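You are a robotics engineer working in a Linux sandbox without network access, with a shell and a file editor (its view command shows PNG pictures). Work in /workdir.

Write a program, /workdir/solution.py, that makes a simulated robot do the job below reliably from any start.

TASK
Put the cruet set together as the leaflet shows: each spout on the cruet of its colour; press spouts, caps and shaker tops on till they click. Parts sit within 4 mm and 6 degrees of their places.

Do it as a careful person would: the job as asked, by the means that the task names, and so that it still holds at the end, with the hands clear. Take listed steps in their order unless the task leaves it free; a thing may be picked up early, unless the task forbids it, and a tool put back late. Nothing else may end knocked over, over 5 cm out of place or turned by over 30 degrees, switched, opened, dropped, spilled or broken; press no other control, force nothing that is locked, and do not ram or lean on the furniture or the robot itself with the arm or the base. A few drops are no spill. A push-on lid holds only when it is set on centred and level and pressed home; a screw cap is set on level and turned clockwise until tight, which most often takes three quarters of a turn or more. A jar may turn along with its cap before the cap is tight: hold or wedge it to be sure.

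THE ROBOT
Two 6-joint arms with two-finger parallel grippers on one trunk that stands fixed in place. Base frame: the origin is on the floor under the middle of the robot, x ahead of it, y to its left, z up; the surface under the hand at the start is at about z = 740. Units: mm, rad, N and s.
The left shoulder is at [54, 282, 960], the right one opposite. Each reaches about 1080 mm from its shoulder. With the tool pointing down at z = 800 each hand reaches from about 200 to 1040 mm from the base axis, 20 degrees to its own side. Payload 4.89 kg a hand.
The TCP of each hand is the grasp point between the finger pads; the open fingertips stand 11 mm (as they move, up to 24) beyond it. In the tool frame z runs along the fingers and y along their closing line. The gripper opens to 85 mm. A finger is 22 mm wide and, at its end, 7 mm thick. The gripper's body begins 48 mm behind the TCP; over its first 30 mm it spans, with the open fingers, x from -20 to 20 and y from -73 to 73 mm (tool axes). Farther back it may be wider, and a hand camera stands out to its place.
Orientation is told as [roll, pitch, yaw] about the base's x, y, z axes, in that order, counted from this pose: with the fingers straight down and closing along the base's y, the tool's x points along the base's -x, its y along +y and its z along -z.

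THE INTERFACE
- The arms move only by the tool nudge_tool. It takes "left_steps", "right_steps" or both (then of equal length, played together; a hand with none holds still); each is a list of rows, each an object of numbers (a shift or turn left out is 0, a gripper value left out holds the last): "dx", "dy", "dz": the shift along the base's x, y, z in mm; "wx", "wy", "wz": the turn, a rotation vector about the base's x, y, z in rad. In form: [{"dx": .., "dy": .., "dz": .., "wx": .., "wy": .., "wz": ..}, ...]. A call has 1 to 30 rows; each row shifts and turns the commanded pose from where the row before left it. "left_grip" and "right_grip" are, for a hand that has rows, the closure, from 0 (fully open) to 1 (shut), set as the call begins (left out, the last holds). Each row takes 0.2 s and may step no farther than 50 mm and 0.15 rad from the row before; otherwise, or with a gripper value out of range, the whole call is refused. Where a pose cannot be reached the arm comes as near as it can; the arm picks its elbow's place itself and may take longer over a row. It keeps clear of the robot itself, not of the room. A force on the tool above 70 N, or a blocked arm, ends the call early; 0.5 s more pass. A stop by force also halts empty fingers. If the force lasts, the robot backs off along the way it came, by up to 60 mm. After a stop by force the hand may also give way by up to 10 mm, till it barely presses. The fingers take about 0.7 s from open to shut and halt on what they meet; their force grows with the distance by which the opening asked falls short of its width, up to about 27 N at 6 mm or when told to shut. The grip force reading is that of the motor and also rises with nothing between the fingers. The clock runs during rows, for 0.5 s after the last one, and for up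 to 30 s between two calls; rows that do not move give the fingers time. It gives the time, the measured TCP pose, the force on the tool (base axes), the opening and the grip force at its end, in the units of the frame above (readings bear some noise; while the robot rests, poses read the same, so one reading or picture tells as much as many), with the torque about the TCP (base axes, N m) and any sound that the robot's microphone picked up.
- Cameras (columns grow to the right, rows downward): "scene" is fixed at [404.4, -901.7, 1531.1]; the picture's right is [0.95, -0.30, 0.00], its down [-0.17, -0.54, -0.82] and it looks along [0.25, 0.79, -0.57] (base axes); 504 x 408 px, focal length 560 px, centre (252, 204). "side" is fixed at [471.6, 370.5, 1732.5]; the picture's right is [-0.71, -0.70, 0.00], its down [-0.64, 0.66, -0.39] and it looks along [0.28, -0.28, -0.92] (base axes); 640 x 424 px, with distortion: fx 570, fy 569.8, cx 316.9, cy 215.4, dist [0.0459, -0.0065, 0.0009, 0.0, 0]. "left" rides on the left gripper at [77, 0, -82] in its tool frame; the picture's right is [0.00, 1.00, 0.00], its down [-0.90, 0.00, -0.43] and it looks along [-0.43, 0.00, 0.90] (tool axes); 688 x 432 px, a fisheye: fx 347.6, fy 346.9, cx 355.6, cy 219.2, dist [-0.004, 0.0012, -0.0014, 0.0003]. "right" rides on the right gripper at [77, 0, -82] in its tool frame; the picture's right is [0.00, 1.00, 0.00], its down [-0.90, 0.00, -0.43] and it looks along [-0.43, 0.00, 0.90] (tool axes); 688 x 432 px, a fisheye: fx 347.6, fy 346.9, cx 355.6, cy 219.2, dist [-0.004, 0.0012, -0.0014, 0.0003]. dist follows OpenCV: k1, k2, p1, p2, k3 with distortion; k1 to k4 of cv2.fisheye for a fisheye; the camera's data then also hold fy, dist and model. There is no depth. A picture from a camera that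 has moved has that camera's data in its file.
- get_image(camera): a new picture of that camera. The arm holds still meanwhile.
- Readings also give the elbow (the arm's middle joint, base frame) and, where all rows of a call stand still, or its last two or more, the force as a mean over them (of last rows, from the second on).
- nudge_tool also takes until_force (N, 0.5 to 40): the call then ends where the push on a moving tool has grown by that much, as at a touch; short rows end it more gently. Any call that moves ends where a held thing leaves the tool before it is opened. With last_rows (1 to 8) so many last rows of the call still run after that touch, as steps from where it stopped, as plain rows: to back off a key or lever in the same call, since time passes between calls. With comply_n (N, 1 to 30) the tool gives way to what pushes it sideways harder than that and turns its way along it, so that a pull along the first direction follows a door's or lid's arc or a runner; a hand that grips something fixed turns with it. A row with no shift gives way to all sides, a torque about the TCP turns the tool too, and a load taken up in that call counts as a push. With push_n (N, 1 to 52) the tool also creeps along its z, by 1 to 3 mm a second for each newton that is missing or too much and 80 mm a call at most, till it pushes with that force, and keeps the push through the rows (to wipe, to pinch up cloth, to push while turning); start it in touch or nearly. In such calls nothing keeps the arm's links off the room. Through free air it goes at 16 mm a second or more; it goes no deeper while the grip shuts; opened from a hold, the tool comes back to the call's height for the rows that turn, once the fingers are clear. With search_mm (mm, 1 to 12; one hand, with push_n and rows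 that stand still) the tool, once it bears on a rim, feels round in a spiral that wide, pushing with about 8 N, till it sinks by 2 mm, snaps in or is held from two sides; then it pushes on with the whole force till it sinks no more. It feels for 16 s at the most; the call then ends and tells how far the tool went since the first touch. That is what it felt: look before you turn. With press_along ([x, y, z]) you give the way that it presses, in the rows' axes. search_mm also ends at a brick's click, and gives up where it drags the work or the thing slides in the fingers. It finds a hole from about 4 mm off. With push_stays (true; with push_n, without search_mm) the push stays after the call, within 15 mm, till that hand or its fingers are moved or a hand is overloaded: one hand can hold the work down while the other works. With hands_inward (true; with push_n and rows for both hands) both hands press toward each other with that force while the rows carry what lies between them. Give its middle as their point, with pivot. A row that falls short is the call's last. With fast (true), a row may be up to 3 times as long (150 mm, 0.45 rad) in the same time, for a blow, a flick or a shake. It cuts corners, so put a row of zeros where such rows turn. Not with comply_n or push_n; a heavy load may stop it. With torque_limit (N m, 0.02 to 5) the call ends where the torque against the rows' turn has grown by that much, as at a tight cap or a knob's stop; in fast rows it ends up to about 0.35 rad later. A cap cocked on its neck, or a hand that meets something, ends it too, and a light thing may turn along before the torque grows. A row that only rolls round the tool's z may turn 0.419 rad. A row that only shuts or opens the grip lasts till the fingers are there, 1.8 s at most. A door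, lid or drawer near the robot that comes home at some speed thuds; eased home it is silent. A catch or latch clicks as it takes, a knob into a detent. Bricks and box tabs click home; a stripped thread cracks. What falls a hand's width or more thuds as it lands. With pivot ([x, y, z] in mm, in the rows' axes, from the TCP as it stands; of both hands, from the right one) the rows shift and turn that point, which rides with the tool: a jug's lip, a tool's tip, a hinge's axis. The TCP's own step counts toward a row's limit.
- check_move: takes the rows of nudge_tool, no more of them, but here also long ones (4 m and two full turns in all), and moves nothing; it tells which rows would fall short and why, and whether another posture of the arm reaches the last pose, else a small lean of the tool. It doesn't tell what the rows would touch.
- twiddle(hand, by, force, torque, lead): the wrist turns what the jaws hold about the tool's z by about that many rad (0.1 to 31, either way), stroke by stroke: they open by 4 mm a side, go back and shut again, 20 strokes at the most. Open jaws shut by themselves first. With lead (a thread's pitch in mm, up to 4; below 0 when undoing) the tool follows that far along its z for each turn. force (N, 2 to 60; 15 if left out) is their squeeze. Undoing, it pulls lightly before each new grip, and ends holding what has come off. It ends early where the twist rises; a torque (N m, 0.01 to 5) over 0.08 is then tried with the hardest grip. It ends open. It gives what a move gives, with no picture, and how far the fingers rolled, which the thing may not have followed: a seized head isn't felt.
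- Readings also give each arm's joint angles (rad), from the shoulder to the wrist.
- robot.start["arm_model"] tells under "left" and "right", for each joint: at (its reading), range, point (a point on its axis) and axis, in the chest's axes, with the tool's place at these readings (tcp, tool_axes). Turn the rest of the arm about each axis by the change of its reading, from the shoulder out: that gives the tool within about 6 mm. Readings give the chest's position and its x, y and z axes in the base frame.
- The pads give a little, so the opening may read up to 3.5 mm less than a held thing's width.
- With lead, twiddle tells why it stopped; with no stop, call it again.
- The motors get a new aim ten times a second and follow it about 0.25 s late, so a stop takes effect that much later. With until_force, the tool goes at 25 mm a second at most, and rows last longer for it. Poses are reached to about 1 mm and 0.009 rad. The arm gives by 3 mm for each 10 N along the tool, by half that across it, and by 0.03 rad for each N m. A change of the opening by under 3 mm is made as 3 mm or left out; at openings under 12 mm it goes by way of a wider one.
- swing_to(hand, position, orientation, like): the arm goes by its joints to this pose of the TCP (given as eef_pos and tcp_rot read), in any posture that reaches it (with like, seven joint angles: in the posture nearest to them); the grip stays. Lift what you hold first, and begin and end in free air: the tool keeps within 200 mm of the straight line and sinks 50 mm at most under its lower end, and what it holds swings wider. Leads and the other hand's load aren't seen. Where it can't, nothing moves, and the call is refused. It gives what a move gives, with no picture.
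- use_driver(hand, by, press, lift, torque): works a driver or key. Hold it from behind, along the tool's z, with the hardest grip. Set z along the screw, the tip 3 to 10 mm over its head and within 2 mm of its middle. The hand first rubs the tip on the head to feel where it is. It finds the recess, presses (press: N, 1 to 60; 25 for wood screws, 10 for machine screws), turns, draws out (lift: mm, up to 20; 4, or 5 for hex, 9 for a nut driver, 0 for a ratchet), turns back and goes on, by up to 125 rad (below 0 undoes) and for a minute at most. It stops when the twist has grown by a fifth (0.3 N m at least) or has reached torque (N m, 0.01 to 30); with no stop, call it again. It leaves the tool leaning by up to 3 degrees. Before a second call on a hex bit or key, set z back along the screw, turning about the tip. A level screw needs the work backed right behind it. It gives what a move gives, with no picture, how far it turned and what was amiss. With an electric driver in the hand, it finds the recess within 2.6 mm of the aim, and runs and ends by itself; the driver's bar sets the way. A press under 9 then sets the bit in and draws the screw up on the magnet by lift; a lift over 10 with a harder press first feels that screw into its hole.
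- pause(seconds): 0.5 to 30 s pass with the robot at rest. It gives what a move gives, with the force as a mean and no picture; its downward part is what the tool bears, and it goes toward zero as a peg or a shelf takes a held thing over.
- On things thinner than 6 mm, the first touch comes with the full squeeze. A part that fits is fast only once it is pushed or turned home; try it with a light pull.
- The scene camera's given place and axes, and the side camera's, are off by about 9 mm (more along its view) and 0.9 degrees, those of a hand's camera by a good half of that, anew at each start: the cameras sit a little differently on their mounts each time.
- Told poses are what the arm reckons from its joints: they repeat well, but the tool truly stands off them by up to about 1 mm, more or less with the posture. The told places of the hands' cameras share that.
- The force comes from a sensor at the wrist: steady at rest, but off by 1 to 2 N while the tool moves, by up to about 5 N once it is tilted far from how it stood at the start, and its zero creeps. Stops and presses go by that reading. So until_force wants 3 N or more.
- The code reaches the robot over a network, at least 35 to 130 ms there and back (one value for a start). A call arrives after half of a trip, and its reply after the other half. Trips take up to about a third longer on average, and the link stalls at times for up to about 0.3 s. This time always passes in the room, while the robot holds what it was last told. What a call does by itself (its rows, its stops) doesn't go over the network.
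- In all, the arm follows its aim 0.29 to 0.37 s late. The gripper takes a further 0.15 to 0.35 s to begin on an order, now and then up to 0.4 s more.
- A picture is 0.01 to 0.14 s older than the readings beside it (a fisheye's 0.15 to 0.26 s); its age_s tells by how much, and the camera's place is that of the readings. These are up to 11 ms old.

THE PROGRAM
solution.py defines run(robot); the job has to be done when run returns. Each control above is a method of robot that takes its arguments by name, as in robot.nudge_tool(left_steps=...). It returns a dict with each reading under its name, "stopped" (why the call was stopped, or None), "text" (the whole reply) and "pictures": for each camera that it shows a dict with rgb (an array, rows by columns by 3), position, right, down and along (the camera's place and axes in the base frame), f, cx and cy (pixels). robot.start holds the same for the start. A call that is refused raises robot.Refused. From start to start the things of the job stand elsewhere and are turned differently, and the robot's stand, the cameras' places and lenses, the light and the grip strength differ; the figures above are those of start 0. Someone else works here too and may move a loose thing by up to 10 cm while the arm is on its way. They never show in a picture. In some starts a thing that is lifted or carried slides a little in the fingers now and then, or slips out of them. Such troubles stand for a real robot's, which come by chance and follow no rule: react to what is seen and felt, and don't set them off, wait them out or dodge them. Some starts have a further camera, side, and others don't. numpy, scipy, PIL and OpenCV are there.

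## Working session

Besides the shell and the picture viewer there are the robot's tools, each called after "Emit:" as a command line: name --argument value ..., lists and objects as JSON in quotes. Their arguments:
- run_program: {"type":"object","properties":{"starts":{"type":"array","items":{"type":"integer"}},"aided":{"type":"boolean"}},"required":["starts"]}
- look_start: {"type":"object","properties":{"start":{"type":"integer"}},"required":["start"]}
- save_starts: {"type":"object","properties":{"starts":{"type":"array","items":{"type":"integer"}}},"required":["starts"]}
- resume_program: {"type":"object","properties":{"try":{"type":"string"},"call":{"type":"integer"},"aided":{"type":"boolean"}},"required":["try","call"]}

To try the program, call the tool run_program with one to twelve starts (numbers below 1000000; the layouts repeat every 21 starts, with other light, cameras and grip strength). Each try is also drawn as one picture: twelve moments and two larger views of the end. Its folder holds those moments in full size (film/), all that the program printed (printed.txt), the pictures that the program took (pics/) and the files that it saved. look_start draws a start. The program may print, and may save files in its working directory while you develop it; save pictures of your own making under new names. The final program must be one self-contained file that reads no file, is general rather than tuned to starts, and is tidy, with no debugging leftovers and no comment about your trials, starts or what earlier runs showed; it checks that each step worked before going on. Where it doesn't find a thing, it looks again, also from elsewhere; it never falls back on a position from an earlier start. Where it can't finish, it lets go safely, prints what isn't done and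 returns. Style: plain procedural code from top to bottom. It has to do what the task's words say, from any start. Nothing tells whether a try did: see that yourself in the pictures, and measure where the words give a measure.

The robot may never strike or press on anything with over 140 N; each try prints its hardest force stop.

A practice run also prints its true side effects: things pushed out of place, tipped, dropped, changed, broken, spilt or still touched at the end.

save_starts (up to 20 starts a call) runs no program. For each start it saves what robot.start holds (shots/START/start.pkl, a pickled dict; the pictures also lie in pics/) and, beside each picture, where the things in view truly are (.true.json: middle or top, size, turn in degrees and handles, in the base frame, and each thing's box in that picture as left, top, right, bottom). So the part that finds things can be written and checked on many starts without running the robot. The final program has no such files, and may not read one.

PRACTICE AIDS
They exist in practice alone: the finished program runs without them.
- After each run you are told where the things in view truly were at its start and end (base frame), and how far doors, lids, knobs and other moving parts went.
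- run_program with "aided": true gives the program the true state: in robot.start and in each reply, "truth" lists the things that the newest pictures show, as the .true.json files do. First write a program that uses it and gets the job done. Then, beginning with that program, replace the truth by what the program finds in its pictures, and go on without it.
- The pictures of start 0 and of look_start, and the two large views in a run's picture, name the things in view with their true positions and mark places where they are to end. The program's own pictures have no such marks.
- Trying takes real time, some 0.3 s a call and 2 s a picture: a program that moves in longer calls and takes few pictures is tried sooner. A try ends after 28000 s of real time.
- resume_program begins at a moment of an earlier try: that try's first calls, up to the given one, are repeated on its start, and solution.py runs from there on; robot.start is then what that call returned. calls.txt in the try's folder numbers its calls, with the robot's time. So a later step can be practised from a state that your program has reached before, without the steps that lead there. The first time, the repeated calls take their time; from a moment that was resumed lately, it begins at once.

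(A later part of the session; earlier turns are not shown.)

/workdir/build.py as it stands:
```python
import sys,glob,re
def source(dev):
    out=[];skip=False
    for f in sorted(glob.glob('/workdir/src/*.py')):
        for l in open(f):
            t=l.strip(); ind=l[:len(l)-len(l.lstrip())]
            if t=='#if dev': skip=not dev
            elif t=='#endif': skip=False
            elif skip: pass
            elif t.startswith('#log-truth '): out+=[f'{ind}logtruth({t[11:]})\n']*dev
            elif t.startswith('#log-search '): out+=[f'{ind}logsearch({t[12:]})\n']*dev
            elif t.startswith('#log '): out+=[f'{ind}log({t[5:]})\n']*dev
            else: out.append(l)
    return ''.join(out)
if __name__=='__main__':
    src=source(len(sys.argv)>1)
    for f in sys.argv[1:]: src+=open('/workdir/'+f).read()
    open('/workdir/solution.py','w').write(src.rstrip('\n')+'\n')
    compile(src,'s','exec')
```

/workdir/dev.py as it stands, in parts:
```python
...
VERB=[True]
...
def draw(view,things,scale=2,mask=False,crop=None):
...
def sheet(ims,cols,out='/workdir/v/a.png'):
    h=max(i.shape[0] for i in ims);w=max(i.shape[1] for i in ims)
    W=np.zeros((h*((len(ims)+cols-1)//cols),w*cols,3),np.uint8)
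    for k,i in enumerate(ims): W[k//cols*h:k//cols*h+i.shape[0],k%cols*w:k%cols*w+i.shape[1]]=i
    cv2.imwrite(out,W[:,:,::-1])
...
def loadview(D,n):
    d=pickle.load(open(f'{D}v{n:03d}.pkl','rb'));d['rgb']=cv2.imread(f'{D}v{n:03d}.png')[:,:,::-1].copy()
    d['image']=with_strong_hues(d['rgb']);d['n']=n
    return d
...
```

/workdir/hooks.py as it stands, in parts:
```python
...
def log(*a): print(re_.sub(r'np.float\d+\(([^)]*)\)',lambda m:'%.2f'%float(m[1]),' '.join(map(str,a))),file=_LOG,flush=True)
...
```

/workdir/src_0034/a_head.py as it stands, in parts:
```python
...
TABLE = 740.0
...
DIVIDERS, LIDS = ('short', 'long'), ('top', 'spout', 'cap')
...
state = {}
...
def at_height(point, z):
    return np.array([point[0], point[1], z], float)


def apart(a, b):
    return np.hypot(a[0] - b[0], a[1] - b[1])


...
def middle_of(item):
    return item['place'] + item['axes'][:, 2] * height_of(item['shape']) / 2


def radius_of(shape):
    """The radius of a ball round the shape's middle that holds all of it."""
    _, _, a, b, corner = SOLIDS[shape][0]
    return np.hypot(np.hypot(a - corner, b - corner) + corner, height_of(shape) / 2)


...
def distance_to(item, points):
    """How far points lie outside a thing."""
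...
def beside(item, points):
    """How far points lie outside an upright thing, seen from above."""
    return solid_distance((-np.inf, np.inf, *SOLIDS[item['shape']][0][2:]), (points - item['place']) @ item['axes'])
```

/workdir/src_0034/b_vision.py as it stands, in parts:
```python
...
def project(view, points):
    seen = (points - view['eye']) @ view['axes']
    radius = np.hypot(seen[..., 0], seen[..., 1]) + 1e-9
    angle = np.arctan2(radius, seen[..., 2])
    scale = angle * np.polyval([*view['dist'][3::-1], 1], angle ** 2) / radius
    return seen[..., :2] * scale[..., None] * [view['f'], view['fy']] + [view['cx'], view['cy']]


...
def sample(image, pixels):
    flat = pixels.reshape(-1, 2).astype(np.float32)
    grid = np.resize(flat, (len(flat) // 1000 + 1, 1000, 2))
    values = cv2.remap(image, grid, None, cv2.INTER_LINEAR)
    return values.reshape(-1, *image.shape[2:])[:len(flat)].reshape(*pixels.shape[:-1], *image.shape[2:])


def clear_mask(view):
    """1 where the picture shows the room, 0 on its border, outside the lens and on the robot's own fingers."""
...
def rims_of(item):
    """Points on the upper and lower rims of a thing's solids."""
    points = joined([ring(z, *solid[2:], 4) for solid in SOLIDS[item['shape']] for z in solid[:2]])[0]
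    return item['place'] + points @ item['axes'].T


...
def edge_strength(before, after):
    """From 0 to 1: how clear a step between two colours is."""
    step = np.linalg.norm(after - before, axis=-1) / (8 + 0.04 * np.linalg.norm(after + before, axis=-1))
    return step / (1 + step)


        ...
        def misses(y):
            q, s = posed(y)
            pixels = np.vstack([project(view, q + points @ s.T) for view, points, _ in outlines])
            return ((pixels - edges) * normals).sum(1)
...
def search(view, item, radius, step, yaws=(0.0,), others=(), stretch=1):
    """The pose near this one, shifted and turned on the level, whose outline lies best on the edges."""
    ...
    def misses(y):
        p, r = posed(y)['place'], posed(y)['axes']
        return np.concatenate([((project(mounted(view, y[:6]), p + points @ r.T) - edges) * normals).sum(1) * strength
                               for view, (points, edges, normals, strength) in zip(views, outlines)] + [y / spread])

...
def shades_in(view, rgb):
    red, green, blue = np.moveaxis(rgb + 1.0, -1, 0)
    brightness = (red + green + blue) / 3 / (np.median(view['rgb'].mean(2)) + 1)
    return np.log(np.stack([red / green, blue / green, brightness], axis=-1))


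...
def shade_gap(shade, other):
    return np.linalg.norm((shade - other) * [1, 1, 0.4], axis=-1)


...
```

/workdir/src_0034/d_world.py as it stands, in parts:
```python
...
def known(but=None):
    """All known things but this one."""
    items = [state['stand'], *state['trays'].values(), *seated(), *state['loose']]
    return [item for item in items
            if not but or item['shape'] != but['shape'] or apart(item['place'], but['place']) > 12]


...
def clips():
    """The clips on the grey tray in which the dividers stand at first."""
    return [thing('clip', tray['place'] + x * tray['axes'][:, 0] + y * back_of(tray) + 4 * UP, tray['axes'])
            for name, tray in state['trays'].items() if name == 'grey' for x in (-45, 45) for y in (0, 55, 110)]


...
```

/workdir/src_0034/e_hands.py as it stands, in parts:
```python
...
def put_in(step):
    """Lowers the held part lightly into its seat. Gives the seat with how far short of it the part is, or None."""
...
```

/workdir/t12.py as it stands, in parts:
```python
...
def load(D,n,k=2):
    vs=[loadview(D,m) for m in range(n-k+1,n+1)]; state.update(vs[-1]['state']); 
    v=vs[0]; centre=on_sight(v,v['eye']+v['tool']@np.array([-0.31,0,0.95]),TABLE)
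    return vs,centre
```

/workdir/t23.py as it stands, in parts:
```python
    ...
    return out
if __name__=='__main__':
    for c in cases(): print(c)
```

Emit:
run_program --starts '[106,107,108,109,110,111]' --aided true

```text
start 106: the program ran to its end; ended at 775 s after 455 calls; force stops 0; side effects: none; picture: runs/035_start106/film.png
truly, at the start (base frame, mm): marble cruet stand middle [443.0, 574.0, 763.0], turned -137.0 degrees; short divider middle [475.0, 875.0, 761.0], turned -97.0 degrees; short divider middle [530.0, 868.0, 761.0], turned -97.0 degrees; long divider middle [584.0, 861.0, 761.0], turned -97.0 degrees; brown soy cruet middle [511.0, 378.0, 788.0], turned -85.0 degrees; blue vinegar cruet middle [535.0, 311.0, 788.0], turned 102.0 degrees; yellow patis cruet middle [539.0, 211.0, 788.0], turned 121.0 degrees; red ketchup cruet middle [432.0, 371.0, 788.0], turned -85.0 degrees; square salt shaker middle [439.0, 291.0, 788.0], turned -85.0 degrees; square pepper shaker middle [409.0, 214.0, 788.0], turned 123.0 degrees; brown cruet spout middle [337.0, 252.0, 760.0], turned -85.0 degrees; white spout cap middle [378.0, 964.0, 752.0], turned -97.0 degrees; blue cruet spout middle [326.0, 368.0, 760.0], turned -85.0 degrees; white spout cap middle [371.0, 914.0, 752.0], turned -97.0 degrees; yellow cruet spout middle [342.0, 195.0, 760.0], turned -85.0 degrees; white spout cap middle [365.0, 865.0, 752.0], turned -97.0 degrees
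truly, at the end (base frame, mm): marble cruet stand middle [443.0, 574.0, 763.0], turned -137.0 degrees; short divider middle [422.0, 555.0, 769.0], turned -48.0 degrees; short divider middle [464.0, 593.0, 769.0], turned -47.0 degrees; long divider middle [443.0, 574.0, 769.0], turned -137.0 degrees; brown soy cruet middle [383.0, 557.0, 796.0], turned 40.0 degrees; blue vinegar cruet middle [535.0, 311.0, 788.0], turned 102.0 degrees; yellow patis cruet middle [539.0, 211.0, 788.0], turned 121.0 degrees; red ketchup cruet middle [432.0, 371.0, 788.0], turned -85.0 degrees; square salt shaker middle [439.0, 291.0, 788.0], turned -85.0 degrees; square pepper shaker middle [426.0, 595.0, 796.0], turned 133.0 degrees; brown cruet spout middle [441.0, 180.0, 757.0], turned 102.0 degrees; white spout cap middle [378.0, 964.0, 752.0], turned -97.0 degrees; blue cruet spout middle [326.0, 368.0, 760.0], turned -85.0 degrees; white spout cap middle [371.0, 914.0, 752.0], turned -97.0 degrees; yellow cruet spout middle [342.0, 195.0, 760.0], turned -85.0 degrees; white spout cap middle [365.0, 865.0, 752.0], turned -97.0 degrees
['short divider 1', 'short divider 2', 'long divider', 'black bottle', 'black shaker top', 'brown bottle']

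start 107: the program ran to its end; ended at 737 s after 220 calls; force stops 0; side effects: none; picture: runs/035_start107/film.png
truly, at the start (base frame, mm): marble cruet stand middle [713.0, 14.0, 763.0], turned 169.0 degrees; short divider middle [989.0, 215.0, 761.0], turned -134.0 degrees; short divider middle [1029.0, 176.0, 761.0], turned -134.0 degrees; long divider middle [1069.0, 138.0, 761.0], turned -134.0 degrees; brown soy cruet middle [676.0, -230.0, 788.0], turned -132.0 degrees; blue vinegar cruet middle [622.0, -289.0, 788.0], turned -132.0 degrees; yellow patis cruet middle [583.0, -341.0, 788.0], turned 51.0 degrees; red ketchup cruet middle [617.0, -176.0, 788.0], turned -132.0 degrees; square salt shaker middle [563.0, -235.0, 788.0], turned -132.0 degrees; square pepper shaker middle [509.0, -294.0, 788.0], turned -132.0 degrees; brown cruet spout middle [466.0, -185.0, 760.0], turned -132.0 degrees; white spout cap middle [963.0, 343.0, 752.0], turned -134.0 degrees; blue cruet spout middle [544.0, -100.0, 760.0], turned -132.0 degrees; white spout cap middle [929.0, 307.0, 752.0], turned -134.0 degrees; yellow cruet spout middle [406.0, -224.0, 760.0], turned -14.0 degrees; white spout cap middle [894.0, 271.0, 752.0], turned -134.0 degrees
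truly, at the end (base frame, mm): marble cruet stand middle [713.0, 14.0, 763.0], turned 169.0 degrees; short divider middle [741.0, 8.0, 769.0], turned -101.0 degrees; short divider middle [686.0, 19.0, 769.0], turned -101.0 degrees; long divider middle [713.0, 14.0, 769.0], turned -11.0 degrees; brown soy cruet middle [721.0, -191.0, 776.0], turned -133.0 degrees; blue vinegar cruet middle [622.0, -289.0, 788.0], turned -133.0 degrees; yellow patis cruet middle [583.0, -342.0, 788.0], turned 51.0 degrees; red ketchup cruet middle [617.0, -176.0, 788.0], turned -133.0 degrees; square salt shaker middle [563.0, -235.0, 788.0], turned -132.0 degrees; square pepper shaker middle [709.0, -13.0, 796.0], turned -101.0 degrees; brown cruet spout middle [466.0, -186.0, 760.0], turned -133.0 degrees; white spout cap middle [965.0, 340.0, 752.0], turned -134.0 degrees; blue cruet spout middle [544.0, -100.0, 760.0], turned -132.0 degrees; white spout cap middle [930.0, 304.0, 752.0], turned -134.0 degrees; yellow cruet spout middle [406.0, -224.0, 760.0], turned -14.0 degrees; white spout cap middle [895.0, 269.0, 752.0], turned -134.0 degrees
['short divider 1', 'short divider 2', 'long divider', 'black bottle', 'black shaker top']

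start 108: the program ran to its end; ended at 692 s after 308 calls; force stops 0; side effects: none; picture: runs/035_start108/film.png
truly, at the start (base frame, mm): marble cruet stand middle [448.0, 520.0, 763.0], turned -92.0 degrees; short divider middle [461.0, 810.0, 761.0], turned -101.0 degrees; short divider middle [515.0, 799.0, 761.0], turned -101.0 degrees; long divider middle [569.0, 789.0, 761.0], turned -101.0 degrees; brown soy cruet middle [532.0, 332.0, 788.0], turned -88.0 degrees; blue vinegar cruet middle [535.0, 252.0, 788.0], turned -88.0 degrees; yellow patis cruet middle [539.0, 172.0, 788.0], turned -88.0 degrees; red ketchup cruet middle [452.0, 329.0, 788.0], turned -88.0 degrees; square salt shaker middle [467.0, 245.0, 788.0], turned 89.0 degrees; square pepper shaker middle [459.0, 169.0, 788.0], turned -88.0 degrees; brown cruet spout middle [352.0, 215.0, 760.0], turned -88.0 degrees; white spout cap middle [368.0, 903.0, 752.0], turned -101.0 degrees; blue cruet spout middle [347.0, 331.0, 760.0], turned -88.0 degrees; white spout cap middle [359.0, 854.0, 752.0], turned -101.0 degrees; yellow cruet spout middle [397.0, 167.0, 760.0], turned -173.0 degrees; white spout cap middle [350.0, 805.0, 752.0], turned -101.0 degrees
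truly, at the end (base frame, mm): marble cruet stand middle [448.0, 520.0, 763.0], turned -92.0 degrees; short divider middle [446.0, 492.0, 769.0], turned 178.0 degrees; short divider middle [449.0, 548.0, 769.0], turned 178.0 degrees; long divider middle [448.0, 520.0, 769.0], turned -92.0 degrees; brown soy cruet middle [417.0, 465.0, 796.0], turned 177.0 degrees; blue vinegar cruet middle [535.0, 252.0, 788.0], turned -88.0 degrees; yellow patis cruet middle [539.0, 172.0, 788.0], turned -88.0 degrees; red ketchup cruet middle [451.0, 309.0, 788.0], turned -82.0 degrees; square salt shaker middle [467.0, 245.0, 788.0], turned 89.0 degrees; square pepper shaker middle [420.0, 521.0, 796.0], turned -93.0 degrees; brown cruet spout middle [417.0, 465.0, 844.0], turned -44.0 degrees; white spout cap middle [369.0, 903.0, 752.0], turned -101.0 degrees; blue cruet spout middle [347.0, 331.0, 760.0], turned -88.0 degrees; white spout cap middle [359.0, 854.0, 752.0], turned -101.0 degrees; yellow cruet spout middle [397.0, 167.0, 760.0], turned -173.0 degrees; white spout cap middle [350.0, 805.0, 752.0], turned -101.0 degrees
['short divider 1', 'short divider 2', 'long divider', 'black bottle', 'black shaker top', 'brown bottle', 'brown spout', 'brown spout cap']

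start 109: the program ran to its end; ended at 934 s after 282 calls; force stops 0; side effects: none; picture: runs/035_start109/film.png
truly, at the start (base frame, mm): marble cruet stand middle [430.0, 514.0, 763.0], turned -46.0 degrees; short divider middle [456.0, 825.0, 761.0], turned -78.0 degrees; short divider middle [510.0, 836.0, 761.0], turned -78.0 degrees; long divider middle [563.0, 847.0, 761.0], turned -78.0 degrees; brown soy cruet middle [540.0, 315.0, 788.0], turned -88.0 degrees; blue vinegar cruet middle [535.0, 221.0, 788.0], turned 165.0 degrees; yellow patis cruet middle [547.0, 156.0, 788.0], turned -88.0 degrees; red ketchup cruet middle [460.0, 312.0, 788.0], turned -88.0 degrees; square salt shaker middle [463.0, 232.0, 788.0], turned -88.0 degrees; square pepper shaker middle [467.0, 152.0, 788.0], turned -88.0 degrees; brown cruet spout middle [381.0, 204.0, 760.0], turned 86.0 degrees; white spout cap middle [335.0, 875.0, 752.0], turned -78.0 degrees; blue cruet spout middle [355.0, 315.0, 760.0], turned -88.0 degrees; white spout cap middle [345.0, 827.0, 752.0], turned -78.0 degrees; yellow cruet spout middle [362.0, 141.0, 760.0], turned -88.0 degrees; white spout cap middle [355.0, 778.0, 752.0], turned -78.0 degrees
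truly, at the end (base frame, mm): marble cruet stand middle [430.0, 514.0, 763.0], turned -46.0 degrees; short divider middle [449.0, 494.0, 769.0], turned -136.0 degrees; short divider middle [411.0, 534.0, 769.0], turned -137.0 degrees; long divider middle [430.0, 513.0, 769.0], turned -46.0 degrees; brown soy cruet middle [485.0, 397.0, 788.0], turned -71.0 degrees; blue vinegar cruet middle [535.0, 221.0, 788.0], turned 165.0 degrees; yellow patis cruet middle [547.0, 156.0, 788.0], turned -88.0 degrees; red ketchup cruet middle [460.0, 312.0, 788.0], turned -88.0 degrees; square salt shaker middle [463.0, 232.0, 788.0], turned -88.0 degrees; square pepper shaker middle [410.0, 495.0, 796.0], turned -46.0 degrees; brown cruet spout middle [381.0, 204.0, 760.0], turned 86.0 degrees; white spout cap middle [335.0, 875.0, 752.0], turned -78.0 degrees; blue cruet spout middle [355.0, 315.0, 760.0], turned -88.0 degrees; white spout cap middle [345.0, 827.0, 752.0], turned -78.0 degrees; yellow cruet spout middle [362.0, 141.0, 760.0], turned -88.0 degrees; white spout cap middle [355.0, 778.0, 752.0], turned -78.0 degrees
['short divider 1', 'short divider 2', 'long divider', 'black bottle', 'black shaker top']

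start 110: the program ran to its end; ended at 1094 s after 450 calls; force stops 0; side effects: none; picture: runs/035_start110/film.png
truly, at the start (base frame, mm): marble cruet stand middle [839.0, 172.0, 763.0], turned 164.0 degrees; short divider middle [1020.0, 394.0, 761.0], turned -133.0 degrees; short divider middle [1060.0, 357.0, 761.0], turned -133.0 degrees; long divider middle [1101.0, 320.0, 761.0], turned -133.0 degrees; brown soy cruet middle [739.0, -9.0, 788.0], turned -135.0 degrees; blue vinegar cruet middle [682.0, -65.0, 788.0], turned -135.0 degrees; yellow patis cruet middle [625.0, -121.0, 788.0], turned -135.0 degrees; red ketchup cruet middle [682.0, 48.0, 788.0], turned -135.0 degrees; square salt shaker middle [620.0, -17.0, 788.0], turned 51.0 degrees; square pepper shaker middle [569.0, -65.0, 788.0], turned -135.0 degrees; brown cruet spout middle [465.0, 28.0, 760.0], turned 128.0 degrees; white spout cap middle [992.0, 523.0, 752.0], turned -133.0 degrees; blue cruet spout middle [613.0, 127.0, 760.0], turned -135.0 degrees; white spout cap middle [958.0, 486.0, 752.0], turned -133.0 degrees; yellow cruet spout middle [516.0, -27.0, 760.0], turned 120.0 degrees; white spout cap middle [924.0, 449.0, 752.0], turned -133.0 degrees
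truly, at the end (base frame, mm): marble cruet stand middle [839.0, 172.0, 763.0], turned 164.0 degrees; short divider middle [866.0, 164.0, 769.0], turned -106.0 degrees; short divider middle [812.0, 180.0, 769.0], turned -106.0 degrees; long divider middle [839.0, 172.0, 769.0], turned -16.0 degrees; brown soy cruet middle [885.0, 129.0, 796.0], turned -104.0 degrees; blue vinegar cruet middle [682.0, -65.0, 788.0], turned -135.0 degrees; yellow patis cruet middle [625.0, -121.0, 788.0], turned -135.0 degrees; red ketchup cruet middle [682.0, 48.0, 788.0], turned -135.0 degrees; square salt shaker middle [620.0, -17.0, 788.0], turned 51.0 degrees; square pepper shaker middle [832.0, 145.0, 796.0], turned -106.0 degrees; brown cruet spout middle [885.0, 129.0, 844.0], turned 110.0 degrees; white spout cap middle [993.0, 521.0, 752.0], turned -132.0 degrees; blue cruet spout middle [613.0, 127.0, 760.0], turned -135.0 degrees; white spout cap middle [960.0, 484.0, 752.0], turned -132.0 degrees; yellow cruet spout middle [516.0, -27.0, 760.0], turned 120.0 degrees; white spout cap middle [926.0, 447.0, 752.0], turned -132.0 degrees
['short divider 1', 'short divider 2', 'long divider', 'black bottle', 'black shaker top', 'brown bottle', 'brown spout']

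start 111: the program ran to its end; ended at 420 s after 242 calls; force stops 0; side effects: none; picture: runs/035_start111/film.png
truly, at the start (base frame, mm): marble cruet stand middle [863.0, 18.0, 763.0], turned -137.0 degrees; short divider middle [1028.0, 252.0, 761.0], turned -138.0 degrees; short divider middle [1065.0, 212.0, 761.0], turned -138.0 degrees; long divider middle [1102.0, 171.0, 761.0], turned -138.0 degrees; brown soy cruet middle [757.0, -156.0, 788.0], turned -135.0 degrees; blue vinegar cruet middle [700.0, -212.0, 788.0], turned -135.0 degrees; yellow patis cruet middle [643.0, -269.0, 788.0], turned -135.0 degrees; red ketchup cruet middle [700.0, -99.0, 788.0], turned -135.0 degrees; square salt shaker middle [626.0, -114.0, 788.0], turned 134.0 degrees; square pepper shaker middle [587.0, -212.0, 788.0], turned -135.0 degrees; brown cruet spout middle [486.0, -105.0, 760.0], turned -170.0 degrees; white spout cap middle [1011.0, 383.0, 752.0], turned -138.0 degrees; blue cruet spout middle [631.0, -20.0, 760.0], turned -135.0 degrees; white spout cap middle [974.0, 349.0, 752.0], turned -138.0 degrees; yellow cruet spout middle [571.0, -49.0, 760.0], turned -56.0 degrees; white spout cap middle [937.0, 316.0, 752.0], turned -138.0 degrees
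truly, at the end (base frame, mm): marble cruet stand middle [863.0, 18.0, 763.0], turned -137.0 degrees; short divider middle [843.0, -1.0, 769.0], turned 133.0 degrees; short divider middle [883.0, 38.0, 769.0], turned 133.0 degrees; long divider middle [863.0, 18.0, 769.0], turned -137.0 degrees; brown soy cruet middle [803.0, 0.0, 796.0], turned -137.0 degrees; blue vinegar cruet middle [700.0, -212.0, 788.0], turned -135.0 degrees; yellow patis cruet middle [643.0, -269.0, 788.0], turned -135.0 degrees; red ketchup cruet middle [700.0, -99.0, 788.0], turned -135.0 degrees; square salt shaker middle [626.0, -114.0, 788.0], turned 134.0 degrees; square pepper shaker middle [844.0, 38.0, 796.0], turned -137.0 degrees; brown cruet spout middle [803.0, 0.0, 844.0], turned -161.0 degrees; white spout cap middle [1011.0, 383.0, 752.0], turned -138.0 degrees; blue cruet spout middle [631.0, -20.0, 760.0], turned -135.0 degrees; white spout cap middle [974.0, 349.0, 752.0], turned -138.0 degrees; yellow cruet spout middle [571.0, -49.0, 760.0], turned -56.0 degrees; white spout cap middle [937.0, 316.0, 752.0], turned -138.0 degrees
['short divider 1', 'short divider 2', 'long divider', 'black bottle', 'black shaker top', 'brown bottle', 'brown spout', 'brown spout cap']
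```

```bash
cd /workdir; f(){ grep -v "^  #\|fallen?\|^LOOSE\|^TRAY\|^PRESS \|^stand \|^HELD" runs/035_start$1/log.txt | awk -v n="$2" '/^DROP/{c++} c>=n' | sed 's/array//g; s/  */ /g' | cut -c1-210 | head -$3; }; echo 107; f 107 3 14; echo 109; f 109 3 24
```

```text
107
DROP 0.65 [732. -96.2 956.4]
SURVEYED [753.8 -45.16 740. ] [('brown soy cr', [721.0, -191.0, 776.0], 77), ('square peppe', [709.0, -13.0, 796.0], 0)]
SURVEYED [753.8 -45.16 740. ] [('brown soy cr', [721.0, -191.0, 776.0], 77), ('square peppe', [709.0, -13.0, 796.0], 0)]
SURVEYED [ 546.93 -221.54 739.88] [('brown soy cr', [721.0, -191.0, 776.0], 77), ('square salt ', [563.0, -235.0, 788.0], 0)]
SURVEYED [739.93 22.8 739.88] [('brown soy cr', [721.0, -191.0, 776.0], 77), ('square peppe', [709.0, -13.0, 796.0], 0)]
SURVEYED [882.52 163.04 739.88] [('brown soy cr', [721.0, -191.0, 776.0], 77)]
SURVEYED [ 597.33 -117.44 739.88] [('brown soy cr', [721.0, -191.0, 776.0], 77)]
SURVEYED [1025.11 303.28 739.88] [('brown soy cr', [721.0, -191.0, 776.0], 77)]
SURVEYED [ 454.74 -257.68 739.88] [('brown soy cr', [721.0, -191.0, 776.0], 77)]
FAILED brown bottle
===== end
109
DROP 0.43 [499.6 375.4 956.1]
FALLEN bottle [511.99 375.77 762.19] yaw 111.2 score 0.26 n 518 -> ('bottle [500.93 378.43 737.79] yaw 41.5 score 0.00 n 696', 'middle', ([498.24, 377.42, 781.7 ]), 'tilt 4')
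FALLEN bottle [511.85 375.56 762.14] yaw 111.7 score 0.26 n 519 -> ('bottle [519.21 347.14 802.82] yaw -52.3 score 0.01 n 690', 'middle', ([493.82, 380.32, 789.03]), 'tilt 108')
SURVEYED [477.2 409.67 740. ] [('brown soy cr', [485.0, 397.0, 788.0], 55)]
SURVEYED [477.2 409.67 740. ] [('brown soy cr', [485.0, 397.0, 788.0], 55)]
SURVEYED [445.36 231.83 739.61] [('brown soy cr', [485.0, 397.0, 788.0], 55), ('square salt ', [463.0, 232.0, 788.0], 0)]
SURVEYED [409.25 529.35 739.61] [('brown soy cr', [485.0, 397.0, 788.0], 55), ('square peppe', [410.0, 495.0, 796.0], 0)]
SURVEYED [412.44 729.32 739.61] [('brown soy cr', [485.0, 397.0, 788.0], 55)]
FALLEN bottle [518.29 377.16 762.52] yaw -144.9 score 0.23 n 523 -> ('bottle [502.95 339. 793.33] yaw -65.7 score 0.01 n 606', 'middle', ([493.86, 380.58, 782.15]), 'tilt 105')
FALLEN bottle [517.98 377.02 763.11] yaw -145.0 score 0.23 n 523 -> ('bottle [525.62 350.91 762.82] yaw -105.5 score 0.01 n 599', 'middle', ([495.79, 383.24, 761.99]), 'tilt 91')
SURVEYED [406.07 329.37 739.61] [('brown soy cr', [485.0, 397.0, 788.0], 55), ('red ketchup ', [460.0, 312.0, 788.0], 0)]
SURVEYED [415.63 929.3 739.61] [('brown soy cr', [485.0, 397.0, 788.0], 55)]
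SURVEYED [402.88 129.4 739.61] [('brown soy cr', [485.0, 397.0, 788.0], 55)]
FAILED brown bottle
===== end
```

```bash
cd /workdir; f(){ grep -v "^  #\|fallen?\|^LOOSE\|^TRAY\|^PRESS \|^stand \|^HELD" runs/035_start$1/log.txt | awk -v n="$2" '/^DROP/{c++} c>=n' | sed 's/array//g; s/  */ /g' | cut -c1-190 | head -$3; }; echo 106; f 106 4 30; echo 110; f 110 5 20
```

```text
106
DROP 0.09 [341.2 280.5 884.5]
SURVEYED [352.78 356.99 740. ] [('brown cruet ', [342.0, 246.0, 757.0], 133), ('blue cruet s', [326.0, 368.0, 760.0], 0)]
PLAN {'yaw': 5.50, 'pitch': 0, 'along': 0, 'turn': 3.40, 'cost': 0.15}
PICK spout [342.42 248.16 743.99] yaw 0.0 score 0.19 n 158 [1.82 2.71 0. ]
SUPPORT bottle [382.95 556.02 751.99] yaw -138.8 score 0.40 n 218 [-0.13 0. 0. ]
TOUCH brown spout 11.4 [ 0.16 0.26 11.4 ]
 TRUTH brown cruet spout [385.0, 553.0, 853.0] 141.0 tilt 133 off [-1.2 -3.6 1.88]
SUPPORT bottle [382.96 556.14 751.99] yaw -138.9 score 0.40 n 218 [-0.12 0.12 0. ]
TOUCH brown spout 11.6 [ 0.04 0.14 11.6 ]
 TRUTH brown cruet spout [385.0, 553.0, 853.0] 141.0 tilt 133 off [-1.33 -3.6 2.09]
SUPPORT bottle [383. 556.16 751.99] yaw -138.6 score 0.40 n 238 [-0.08 0.14 0. ]
TOUCH brown spout 11.6 [-0.26 0.32 11.6 ]
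 TRUTH brown cruet spout [385.0, 554.0, 853.0] 142.0 tilt 133 off [-0.83 -3.71 2.1 ]
SUPPORT bottle [383.16 556.09 751.99] yaw -137.0 score 0.38 n 218 [0.08 0.07 0. ]
TOUCH brown spout 11.5 [ 0.48 0.61 11.5 ]
 TRUTH brown cruet spout [385.0, 552.0, 853.0] 144.0 tilt 133 off [-1.13 -4.02 1.99]
SUPPORT bottle [383.19 555.92 751.99] yaw -139.0 score 0.39 n 217 [ 0.11 -0.1 0. ]
TOUCH brown spout 11.6 [-0.19 0.29 11.6 ]
 TRUTH brown cruet spout [384.0, 553.0, 853.0] 141.0 tilt 132 off [-1.16 -4.17 2.1 ]
SUPPORT bottle [383.14 556.23 751.99] yaw -139.4 score 0.38 n 218 [0.06 0.21 0. ]
TOUCH brown spout 11.5 [-0.02 0.23 11.5 ]
 TRUTH brown cruet spout [386.0, 552.0, 853.0] 141.0 tilt 133 off [-1.17 -4.02 2. ]
SETDOWN 1.1 [444.1 219.65 768.7 ] [ 0. 0. -1.05] (315.97, -0.88, -0.17, 1010.70)
PLAN {'yaw': 5.50, 'pitch': 0, 'along': 0, 'turn': 3.14, 'cost': 0.11}
PICK spout [447.65 217.45 743.99] yaw -15.0 score 0.18 n 158 [ 3.59 -2.29 0. ]
SUPPORT bottle [383.21 556.2 751.99] yaw -138.1 score 0.38 n 243 [0.13 0.18 0. ]
TOUCH brown spout 11.8 [ 0.31 -0.19 11.8 ]
 TRUTH brown cruet spout [383.0, 550.0, 853.0] 149.0 tilt 129 off [ 0.15 -6.01 2.3 ]
SUPPORT bottle [383.24 556.25 751.99] yaw -137.7 score 0.38 n 244 [0.16 0.23 0. ]
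TOUCH brown spout 11.7 [ 0.38 0.36 11.7 ]
110
DROP 0.51 [889.5 266.8 901.3]
SURVEYED [887.75 196.86 740. ] []
SURVEYED [887.75 196.86 740. ] []
FALLEN cap [907.53 233.86 741.4 ] yaw 89.3 score 0.34 n 89 -> ('cap [904.77 241.53 740.54] yaw 0.7 score 0.10 n 166', 'middle', ([904.77, 241.58, 747.84]), 'tilt 0')
SURVEYED [1023.77 396.02 740.57] []
SURVEYED [787.94 229.66 740.57] []
FALLEN cap [909.9 236.95 749.27] yaw 130.3 score 0.30 n 139 -> ('cap [899.84 248.19 749.05] yaw 129.5 score 0.21 n 191', 'middle', ([904.36, 242.46, 748.99]), 'tilt 90')
SURVEYED [931.88 368.51 740.57] []
RESCUE (([895.44, 262.55, 769.45]), ([0.37, 0.78, 2.51]), {'pitch': 0.83, 'width': 16.2, 'wide': 26.2, 'room': 3.25, 'cost': 8.87})
FALLEN cap [915.93 241.85 746.2 ] yaw -129.9 score 0.26 n 159 -> ('cap [909.03 237. 739.83] yaw 1.2 score 0.17 n 157', 'middle', ([909.06, 237.12, 747.13]), 'tilt 1')
SURVEYED [899.84 248.19 749.05] []
PLAN {'yaw': 1.31, 'pitch': 0.3, 'along': 0, 'turn': 0.52, 'cost': 1.69}
PICK cap [909.7 239.37 739.83] yaw 1.2 score 0.12 n 58 [0.66 2.37 0. ]
FALLEN cap [909.27 237.61 740.21] yaw 8.4 score 0.21 n 130 -> ('cap [913.94 232.64 748.53] yaw 134.2 score 0.18 n 174', 'middle', ([908.48, 237.49, 748.59]), 'tilt 90')
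SURVEYED [909.03 237. 739.83] []
RESCUE (([893.97, 257.82, 769.52]), ([0.37, 0.78, 2.68]), {'pitch': -0.60, 'width': 16.2, 'wide': 26.2, 'room': -1.33, 'cost': 9.66})
SURVEYED [913.94 232.64 748.53] []
SURVEYED [913.94 232.64 748.53] []
FALLEN cap [913.02 235.64 748.82] yaw -28.7 score 0.26 n 136 -> ('cap [912.29 235.17 748.75] yaw -34.3 score 0.23 n 170', 'middle', ([918.37, 231.12, 748.87]), 'tilt 89')
SURVEYED [1023.6 395.96 740.57] []
```

```bash
cd /workdir; grep -n "VIEW\|^DROP\|SURVEYED\|^FALLEN" runs/035_start107/log.txt | awk '/DROP/{c++} c>=3' | cut -c1-60 | head -14 | tr '\n' ';'; echo; grep -n "VIEW\|^DROP\|SURVEYED\|^FALLEN" runs/035_start109/log.txt | awk '/DROP/{c++} c>=3' | cut -c1-50 | head -14| tr '\n' ';'; echo; grep "fallen?" runs/035_start107/log.txt | wc -l;  awk '/^DROP/{c++} c>=3' runs/035_start107/log.txt | grep "fallen?" | sort -t' ' -k12 | awk '{print}' | sed 's/  */ /g' | awk '{for(i=1;i<=NF;i++) if($i=="score") print $(i+1), $0}' | sort -r | head -8 | cut -c1-150; echo;  awk '/^DROP/{c++} c>=3' runs/035_start109/log.txt | awk '/VIEW/{v++} v>=5 && v<6' | grep "fallen?\|VIEW" | sed 's/  */ /g' | head
```

```text
443:DROP 0.65 [732.  -96.2 956.4];445:  #189 VIEW 46;447:  #191 VIEW 47;496:SURVEYED [753.8  -45.16 740.  ] [('brown soy cr', [721.0;498:  #193 VIEW 48;500:  #195 VIEW 49;549:SURVEYED [753.8  -45.16 740.  ] [('brown soy cr', [721.0;551:  #197 VIEW 50;553:  #199 VIEW 51;603:SURVEYED [ 546.93 -221.54  739.88] [('brown soy cr', [72;605:  #201 VIEW 52;607:  #203 VIEW 53;656:SURVEYED [739.93  22.8  739.88] [('brown soy cr', [721.0;658:  #205 VIEW 54;
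894:DROP 0.43 [499.6 375.4 956.1];896:  #227 VIEW 76;898:  #229 VIEW 77;948:  #231 VIEW 78;950:  #233 VIEW 79;952:  #235 VIEW 80;958:FALLEN bottle [511.99 375.77 762.19] yaw 111.2;960:  #237 VIEW 81;962:  #239 VIEW 82;964:  #241 VIEW 83;970:FALLEN bottle [511.85 375.56 762.14] yaw 111.7;971:SURVEYED [477.2  409.67 740.  ] [('brown soy c;973:  #243 VIEW 84;975:  #245 VIEW 85;
445
0.28  fallen? bottle [632.18 2.24 764.63] yaw 74.7 score 0.28 n 114 tilt 79 [ 0.11 -0.06 -0.45] False
0.25  fallen? bottle [622.24 3.41 772.21] yaw 157.0 score 0.25 n 118 tilt 108 [ 0.07 -0.03 -0.16] False
0.18  fallen? bottle [870.81 389.5 751.97] yaw 171.3 score 0.18 n 209 tilt 108 [ 0.29 -0.35 -0.16] False
0.17  fallen? bottle [769.22 9.11 751.69] yaw -97.1 score 0.17 n 356 tilt 110 [ 0.11 -0.07 -0.7 ] False
0.16  fallen? bottle [709.42 34.1 808.27] yaw 0.6 score 0.16 n 339 tilt 108 [ 0.21 -0.19 -0.16] False
0.16  fallen? bottle [661.65 50.56 782.08] yaw -1.4 score 0.16 n 506 tilt 56 [ 0.08 -0.08 -0.13] True
0.16  fallen? bottle [643.3 60.67 767.07] yaw 22.9 score 0.16 n 507 tilt 83 [ 0.07 -0.03 -0.14] False
0.15  fallen? bottle [636.43 54.61 774.01] yaw -102.4 score 0.15 n 384 tilt 90 [ 0.09 -0.03 -0.1 ] False

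 #235 VIEW 80
 fallen? bottle [524.29 343.99 782.4 ] yaw -60.6 score -0.01 n 715 tilt 112 [ 0.13 -0.13 -0.39] True
 fallen? bottle [515.15 343.72 769.14] yaw -140.4 score -0.09 n 636 tilt 88 [ 0.15 -0.14 -0.4 ] True
 fallen? bottle [516.25 344.06 797.97] yaw -72.7 score -0.03 n 713 tilt 105 [ 0.06 -0.1 -0.36] True
 fallen? bottle [500.93 378.43 737.79] yaw 41.5 score 0.00 n 696 tilt 4 [ 0.27 -0.2 -0.4 ] True
 fallen? bottle [498.69 374.68 785.12] yaw -53.4 score 0.00 n 478 tilt 113 [ 0.41 -0.28 -0.53] False
```

```bash
cd /workdir; cat > t28.py <<'E'
from dev import *
ims=[]
for D,ns,c in (('/workdir/runs/035_start107/',(46,47,50,51),[721,-191,776.]),('/workdir/runs/035_start109/',(76,78,79,80),[485,397,788.])):
    for n in ns:
        v=loadview(D,n); ims.append(draw(v,[],2,crop=(np.array(c),90)))
sheet(ims,4)
E
python3 t28.py
```

```text
(no output)
```

View /workdir/v/a.png

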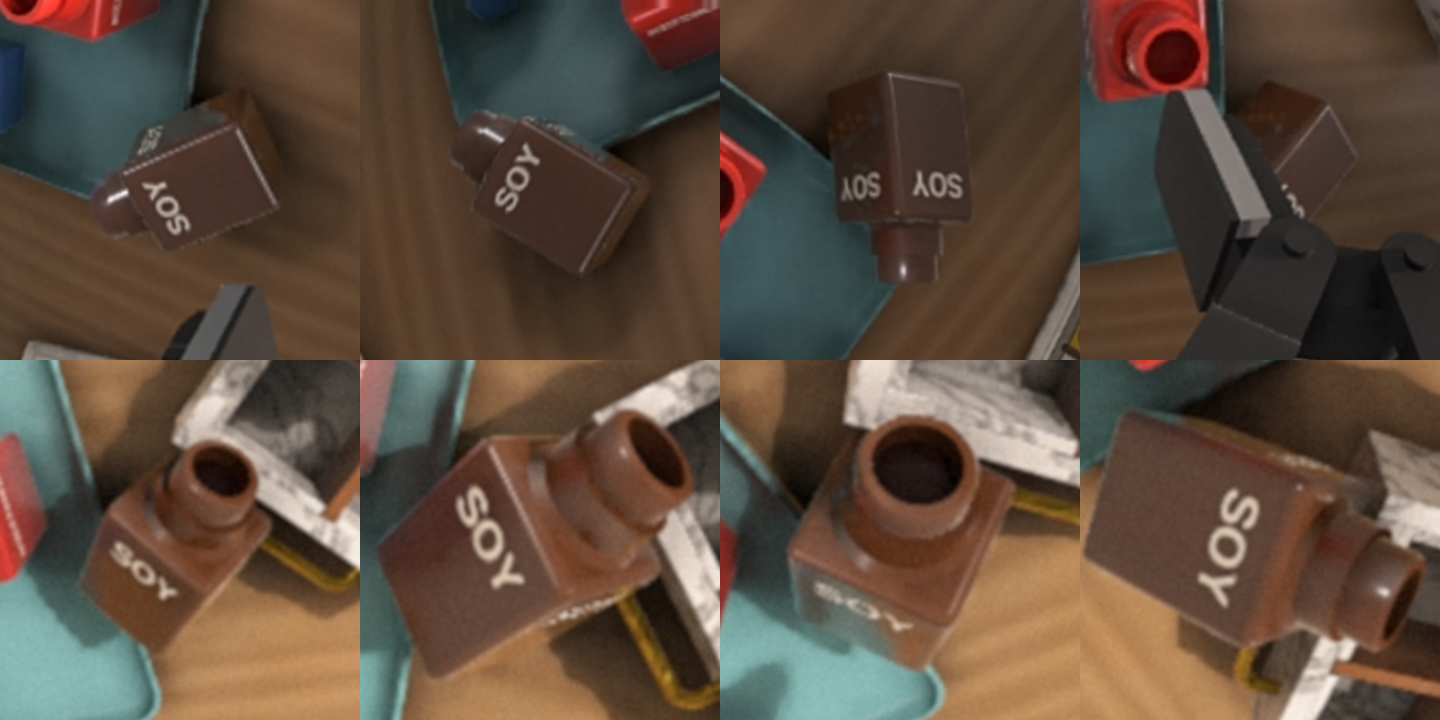

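```bash
cd /workdir
cat > mk_cases.py <<'E'
import glob,re,pickle,numpy as np,ast
cases=[]
for f in sorted(glob.glob('/workdir/runs/*/log.txt')):
    n=int(f.split('/')[3][:3])
    if n<22: continue
    D=f[:-7]; views=[]; step=None; fallen=[]; seen=set()
    L=open(f).read().split('\n')
    for i,l in enumerate(L):
        if l.startswith('====='): step=l[6:]
        m=re.search(r'VIEW (\d+)',l)
        if m: views.append((int(m[1]),i))
        if l.startswith('FALLEN'): fallen.append(l)
        if l.startswith('SURVEYED'):
            k=len(fallen); vs=[v for v,_ in views[-(2+3*k):]]
            place=np.array(re.match(r'SURVEYED \[([^\]]*)\]',l)[1].split(),float)
            truth=ast.literal_eval(l[l.index(']')+1:].strip())
            truth=[t for t in truth if t[2]>10]
            tried=any('fallen?' in x for x in L[views[-(1+3*k)][1]:i])
            shape=[s for s in('short','long','cap','top','spout','bottle') if s in step][0]
            colour=step.split()[0] if shape in('spout','bottle') else None
            c=None
            if truth: c=np.array(truth[0][1]); tilt=truth[0][2]
            elif fallen:
                m=re.search(r"score ([\d.]+) n \d+', 'middle', array\(\[([^\]]*)\]\), 'tilt (\d+)",fallen[-1])
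                if m and float(m[1])>0.2: c=np.array(m[2].split(','),float); tilt=int(m[3])
            if tried and c is not None and np.abs(c-place)[:2].max()<190 and c[2]>700:
                cases.append(dict(D=D,views=vs,shape=shape,colour=colour,place=place,truth=c,tilt=tilt,true=bool(truth),found=k))
            fallen=[]
pickle.dump(cases,open('cases.pkl','wb'))
from collections import Counter
print(len(cases),Counter((c['shape'],c['D'][-12:-1]) for c in cases))
E
python3 mk_cases.py
```

```text
Traceback (most recent call last):
  File "/workdir/mk_cases.py", line 19, in <module>
    shape=[s for s in('short','long','cap','top','spout','bottle') if s in step][0]
                                                                      ^^^^^^^^^
TypeError: argument of type 'NoneType' is not iterable
```

```bash
cd /workdir; sed -i "s/        if l.startswith('SURVEYED'):/        if l.startswith('SURVEYED') and not step: fallen=[]\n        elif l.startswith('SURVEYED'):/" mk_cases.py; sed -i "s/c\['D'\]\[-12:-1\]/c['D'].split('\/')[3].replace('_start','_')/" mk_cases.py; python3 mk_cases.py
```

```text
92 Counter({('short', '026_81'): 8, ('long', '029_91'): 8, ('bottle', '035_107'): 7, ('short', '029_87'): 6, ('short', '028_87'): 5, ('bottle', '035_109'): 5, ('cap', '035_110'): 5, ('cap', '022_35'): 4, ('long', '025_78'): 4, ('long', '030_91'): 4, ('long', '032_91'): 4, ('bottle', '022_44'): 3, ('spout', '022_44'): 3, ('spout', '023_44'): 3, ('bottle', '022_35'): 2, ('long', '026_70'): 2, ('short', '028_85'): 2, ('short', '029_88'): 2, ('short', '029_91'): 2, ('spout', '022_35'): 1, ('top', '023_35'): 1, ('cap', '023_35'): 1, ('cap', '023_44'): 1, ('short', '028_86'): 1, ('short', '028_89'): 1, ('long', '029_90'): 1, ('short', '033_89'): 1, ('long', '034_95'): 1, ('bottle',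 '035_106'): 1, ('bottle', '035_108'): 1, ('cap', '035_108'): 1, ('spout', '035_110'): 1})
```

```bash
cd /workdir; cat > t29.py <<'E'
from dev import *
import sys,time
VERB[0]=False
cases=pickle.load(open('cases.pkl','rb'))
def setup(c):
    views=[loadview(c['D'],n) for n in c['views'][:2]]
    try: st=pickle.load(open(f"{c['D']}v{c['views'][1]+1:03d}.pkl",'rb'))['state']
    except Exception: st=views[1]['state']
    state.update(st); state['held']=None
    state['loose']=[p for p in state['loose'] if np.linalg.norm(middle_of(p)-c['truth'])>15]
    return views
def colour_map(view,shade):
    gaps = shade_gap(shades_in(view, cv2.GaussianBlur(view['rgb'], (0, 0), 1.0)), shade)
    return np.float32(clear_mask(view) / (1 + (gaps / (0.12 + 0.25 * np.hypot(*shade[:2]))) ** 2))
def strange(view,P):
    mask=clear_mask(view).copy()
    for item in known()+clips():
        pts=rims_of(item)
        if item['shape']=='stand': pts=np.vstack([pts]+[item['place']+item['axes']@[x,y,z] for x in(-115,115) for y in(-35,35) for z in (15,45)])
        px=np.round(project(view,pts)).astype(np.int32)
        if item['shape']=='tray':
            for q in px: cv2.circle(mask,q,4,0,-1)
        else: cv2.fillConvexPoly(mask,cv2.convexHull(px),0)
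    mask=cv2.erode(mask,np.ones((7,7),np.uint8))
    im=view['image']
    s=np.maximum(*[edge_strength(np.roll(im,1,k),np.roll(im,-1,k)) for k in(0,1)])
    return np.float32(mask*s**P)
def pat(views,maps,shape,centre,n=12,ring_=2.5,blur=2.5):
    size = {'cap': 6, 'top': 9, 'spout': 9, 'bottle': 17}.get(shape, 13)
    grid = np.arange(-200, 201, 2.5)
    ys, zs, xs = np.meshgrid(grid, np.arange(size, 125, 10), grid)
    points = at_height(centre, TABLE) + np.stack([xs, ys, zs], axis=-1)
    scores=np.min([[cv2.GaussianBlur(f,(0,0),size/blur)-cv2.GaussianBlur(f,(0,0),ring_*size/blur) for f in sample(m,project(v,points))] for v,m in zip(views,maps)],axis=0)
    scores[(zs > size + 25) & (beside(state['stand'], points) > 10)] = -1
    scores[(points - state['table']['place']) @ state['table']['axes'][:, 0] < -215] = -1
    for other in known():
        near = np.linalg.norm(points - middle_of(other), axis=-1) < radius_of(other['shape'])
        scores[near] -= distance_to(other, points[near]) < 0
    places=[]
    for _ in range(n):
        places.append(points[np.unravel_index(scores.argmax(), scores.shape)])
        scores[np.linalg.norm((points - places[-1]) * [1, 1, 0.5], axis=-1) < 2.5 * size] = -1
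    return places
def rank(places,c):
    tol={'bottle':25,'short':40,'long':60}.get(c['shape'],13)
    r=[(k,round(np.linalg.norm(p-c['truth']))) for k,p in enumerate(places) if apart(p,c['truth'])<tol]
    return '%2d/%2d'%r[0] if r else '  -  '
if __name__=='__main__':
  cnt={}
  for c in cases:
    key=(c['D'],c['shape'],tuple(np.round(c['truth']/15)))
    cnt[key]=cnt.get(key,0)+1
    if cnt[key]>3 or c['shape'] in DIVIDERS: continue
    views=setup(c); shade=state['shades'].get((c['shape'],c['colour']))
    if shade is None: continue
    r=[rank(pat(views,[colour_map(v,shade) for v in views],c['shape'],c['place']),c)]
    for P,bl in((2,2.5),(2,1.7),(1,1.7)): r.append(rank(pat(views,[strange(v,P) for v in views],c['shape'],c['place'],blur=bl),c))
    print(c['D'].split('/')[3],c['colour'],c['shape'],c['tilt'],'d%.0f'%apart(c['place'],c['truth']),' | '.join(r),flush=True)
E
time python3 t29.py
```

```text
022_start35 white bottle 102 d91  1/ 4 |   -   |  4/26 |  3/30
022_start35 white bottle 90 d5  0/ 9 |  0/15 |  0/12 |  1/21
022_start35 blue spout 133 d73   -   |   -   |  2/11 |  1/13
022_start35 None cap 90 d201   -   |   -   |   -   |   -  
022_start35 None cap 90 d201   -   |   -   |   -   |   -  
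022_start35 None cap 90 d260   -   |   -   |   -   |   -  
022_start44 white bottle 75 d60  0/23 |  4/29 |   -   |   -  
022_start44 brown bottle 90 d66  2/21 |  0/21 |  0/17 |  0/16
022_start44 brown bottle 90 d66  1/28 |  0/22 |  0/15 |  0/19
022_start44 brown spout 101 d125   -   |  0/12 |  0/12 |  0/13
022_start44 brown spout 101 d190   -   |  0/12 |  0/13 |  1/15
022_start44 brown spout 101 d195  0/14 |  1/15 |  0/16 |  0/16
023_start35 None top 89 d35  0/14 |  0/16 |  0/13 |  0/13
023_start35 None cap 88 d160  0/ 7 |  1/ 6 |  0/ 4 |  0/ 4
023_start44 blue spout 90 d90  0/13 |  0/10 |  0/10 |  0/10
023_start44 red spout 131 d31  0/ 5 |   -   |   -   |   -  
023_start44 red spout 132 d7  0/ 5 |   -   |  0/11 |  0/11
023_start44 None cap 90 d45  1/ 2 |  0/11 |  0/ 3 |  0/ 2
035_start106 brown bottle 52 d33  0/ 9 |  0/19 |  0/28 |  0/28
035_start107 black bottle 90 d155  0/17 |  1/20 |  1/14 |  1/17
035_start107 black bottle 90 d155  0/19 |  0/20 |  0/16 |  0/14
035_start107 black bottle 90 d80  0/19 |  0/16 |  0/14 |  0/14
035_start107 brown bottle 77 d149  0/16 |   -   |  8/18 |   -  
035_start107 brown bottle 77 d149  0/26 |   -   |   -   |   -  
035_start107 brown bottle 77 d177   -   |   -   |   -   |   -  
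035_start108 brown bottle 50 d89   -   |  1/43 |  0/42 |  1/42
035_start108 None cap 90 d56  0/ 2 |  0/19 |  0/ 9 |  0/10
035_start109 brown bottle 55 d15  0/12 |  3/32 |   -   |   -  
035_start109 brown bottle 55 d15  0/11 |   -   |   -   |   -  
035_start109 brown bottle 55 d170   -   |   -   |   -   |   -  
035_start110 brown spout 0 d135  6/16 |  0/14 |  0/12 |  0/12
035_start110 None cap 90 d129  0/ 6 |  1/ 5 |  0/ 3 |  0/ 5
035_start110 None cap 89 d196  1/ 6 |  0/ 8 |  0/ 8 |  0/ 8
035_start110 None cap 89 d7  7/ 5 |  0/ 4 |  0/ 4 |  0/ 4
035_start110 None cap 89 d7 11/ 5 |  0/ 5 |  0/ 3 |  0/ 5
real	0m48.961s
user	0m52.199s
sys	0m2.368s
```

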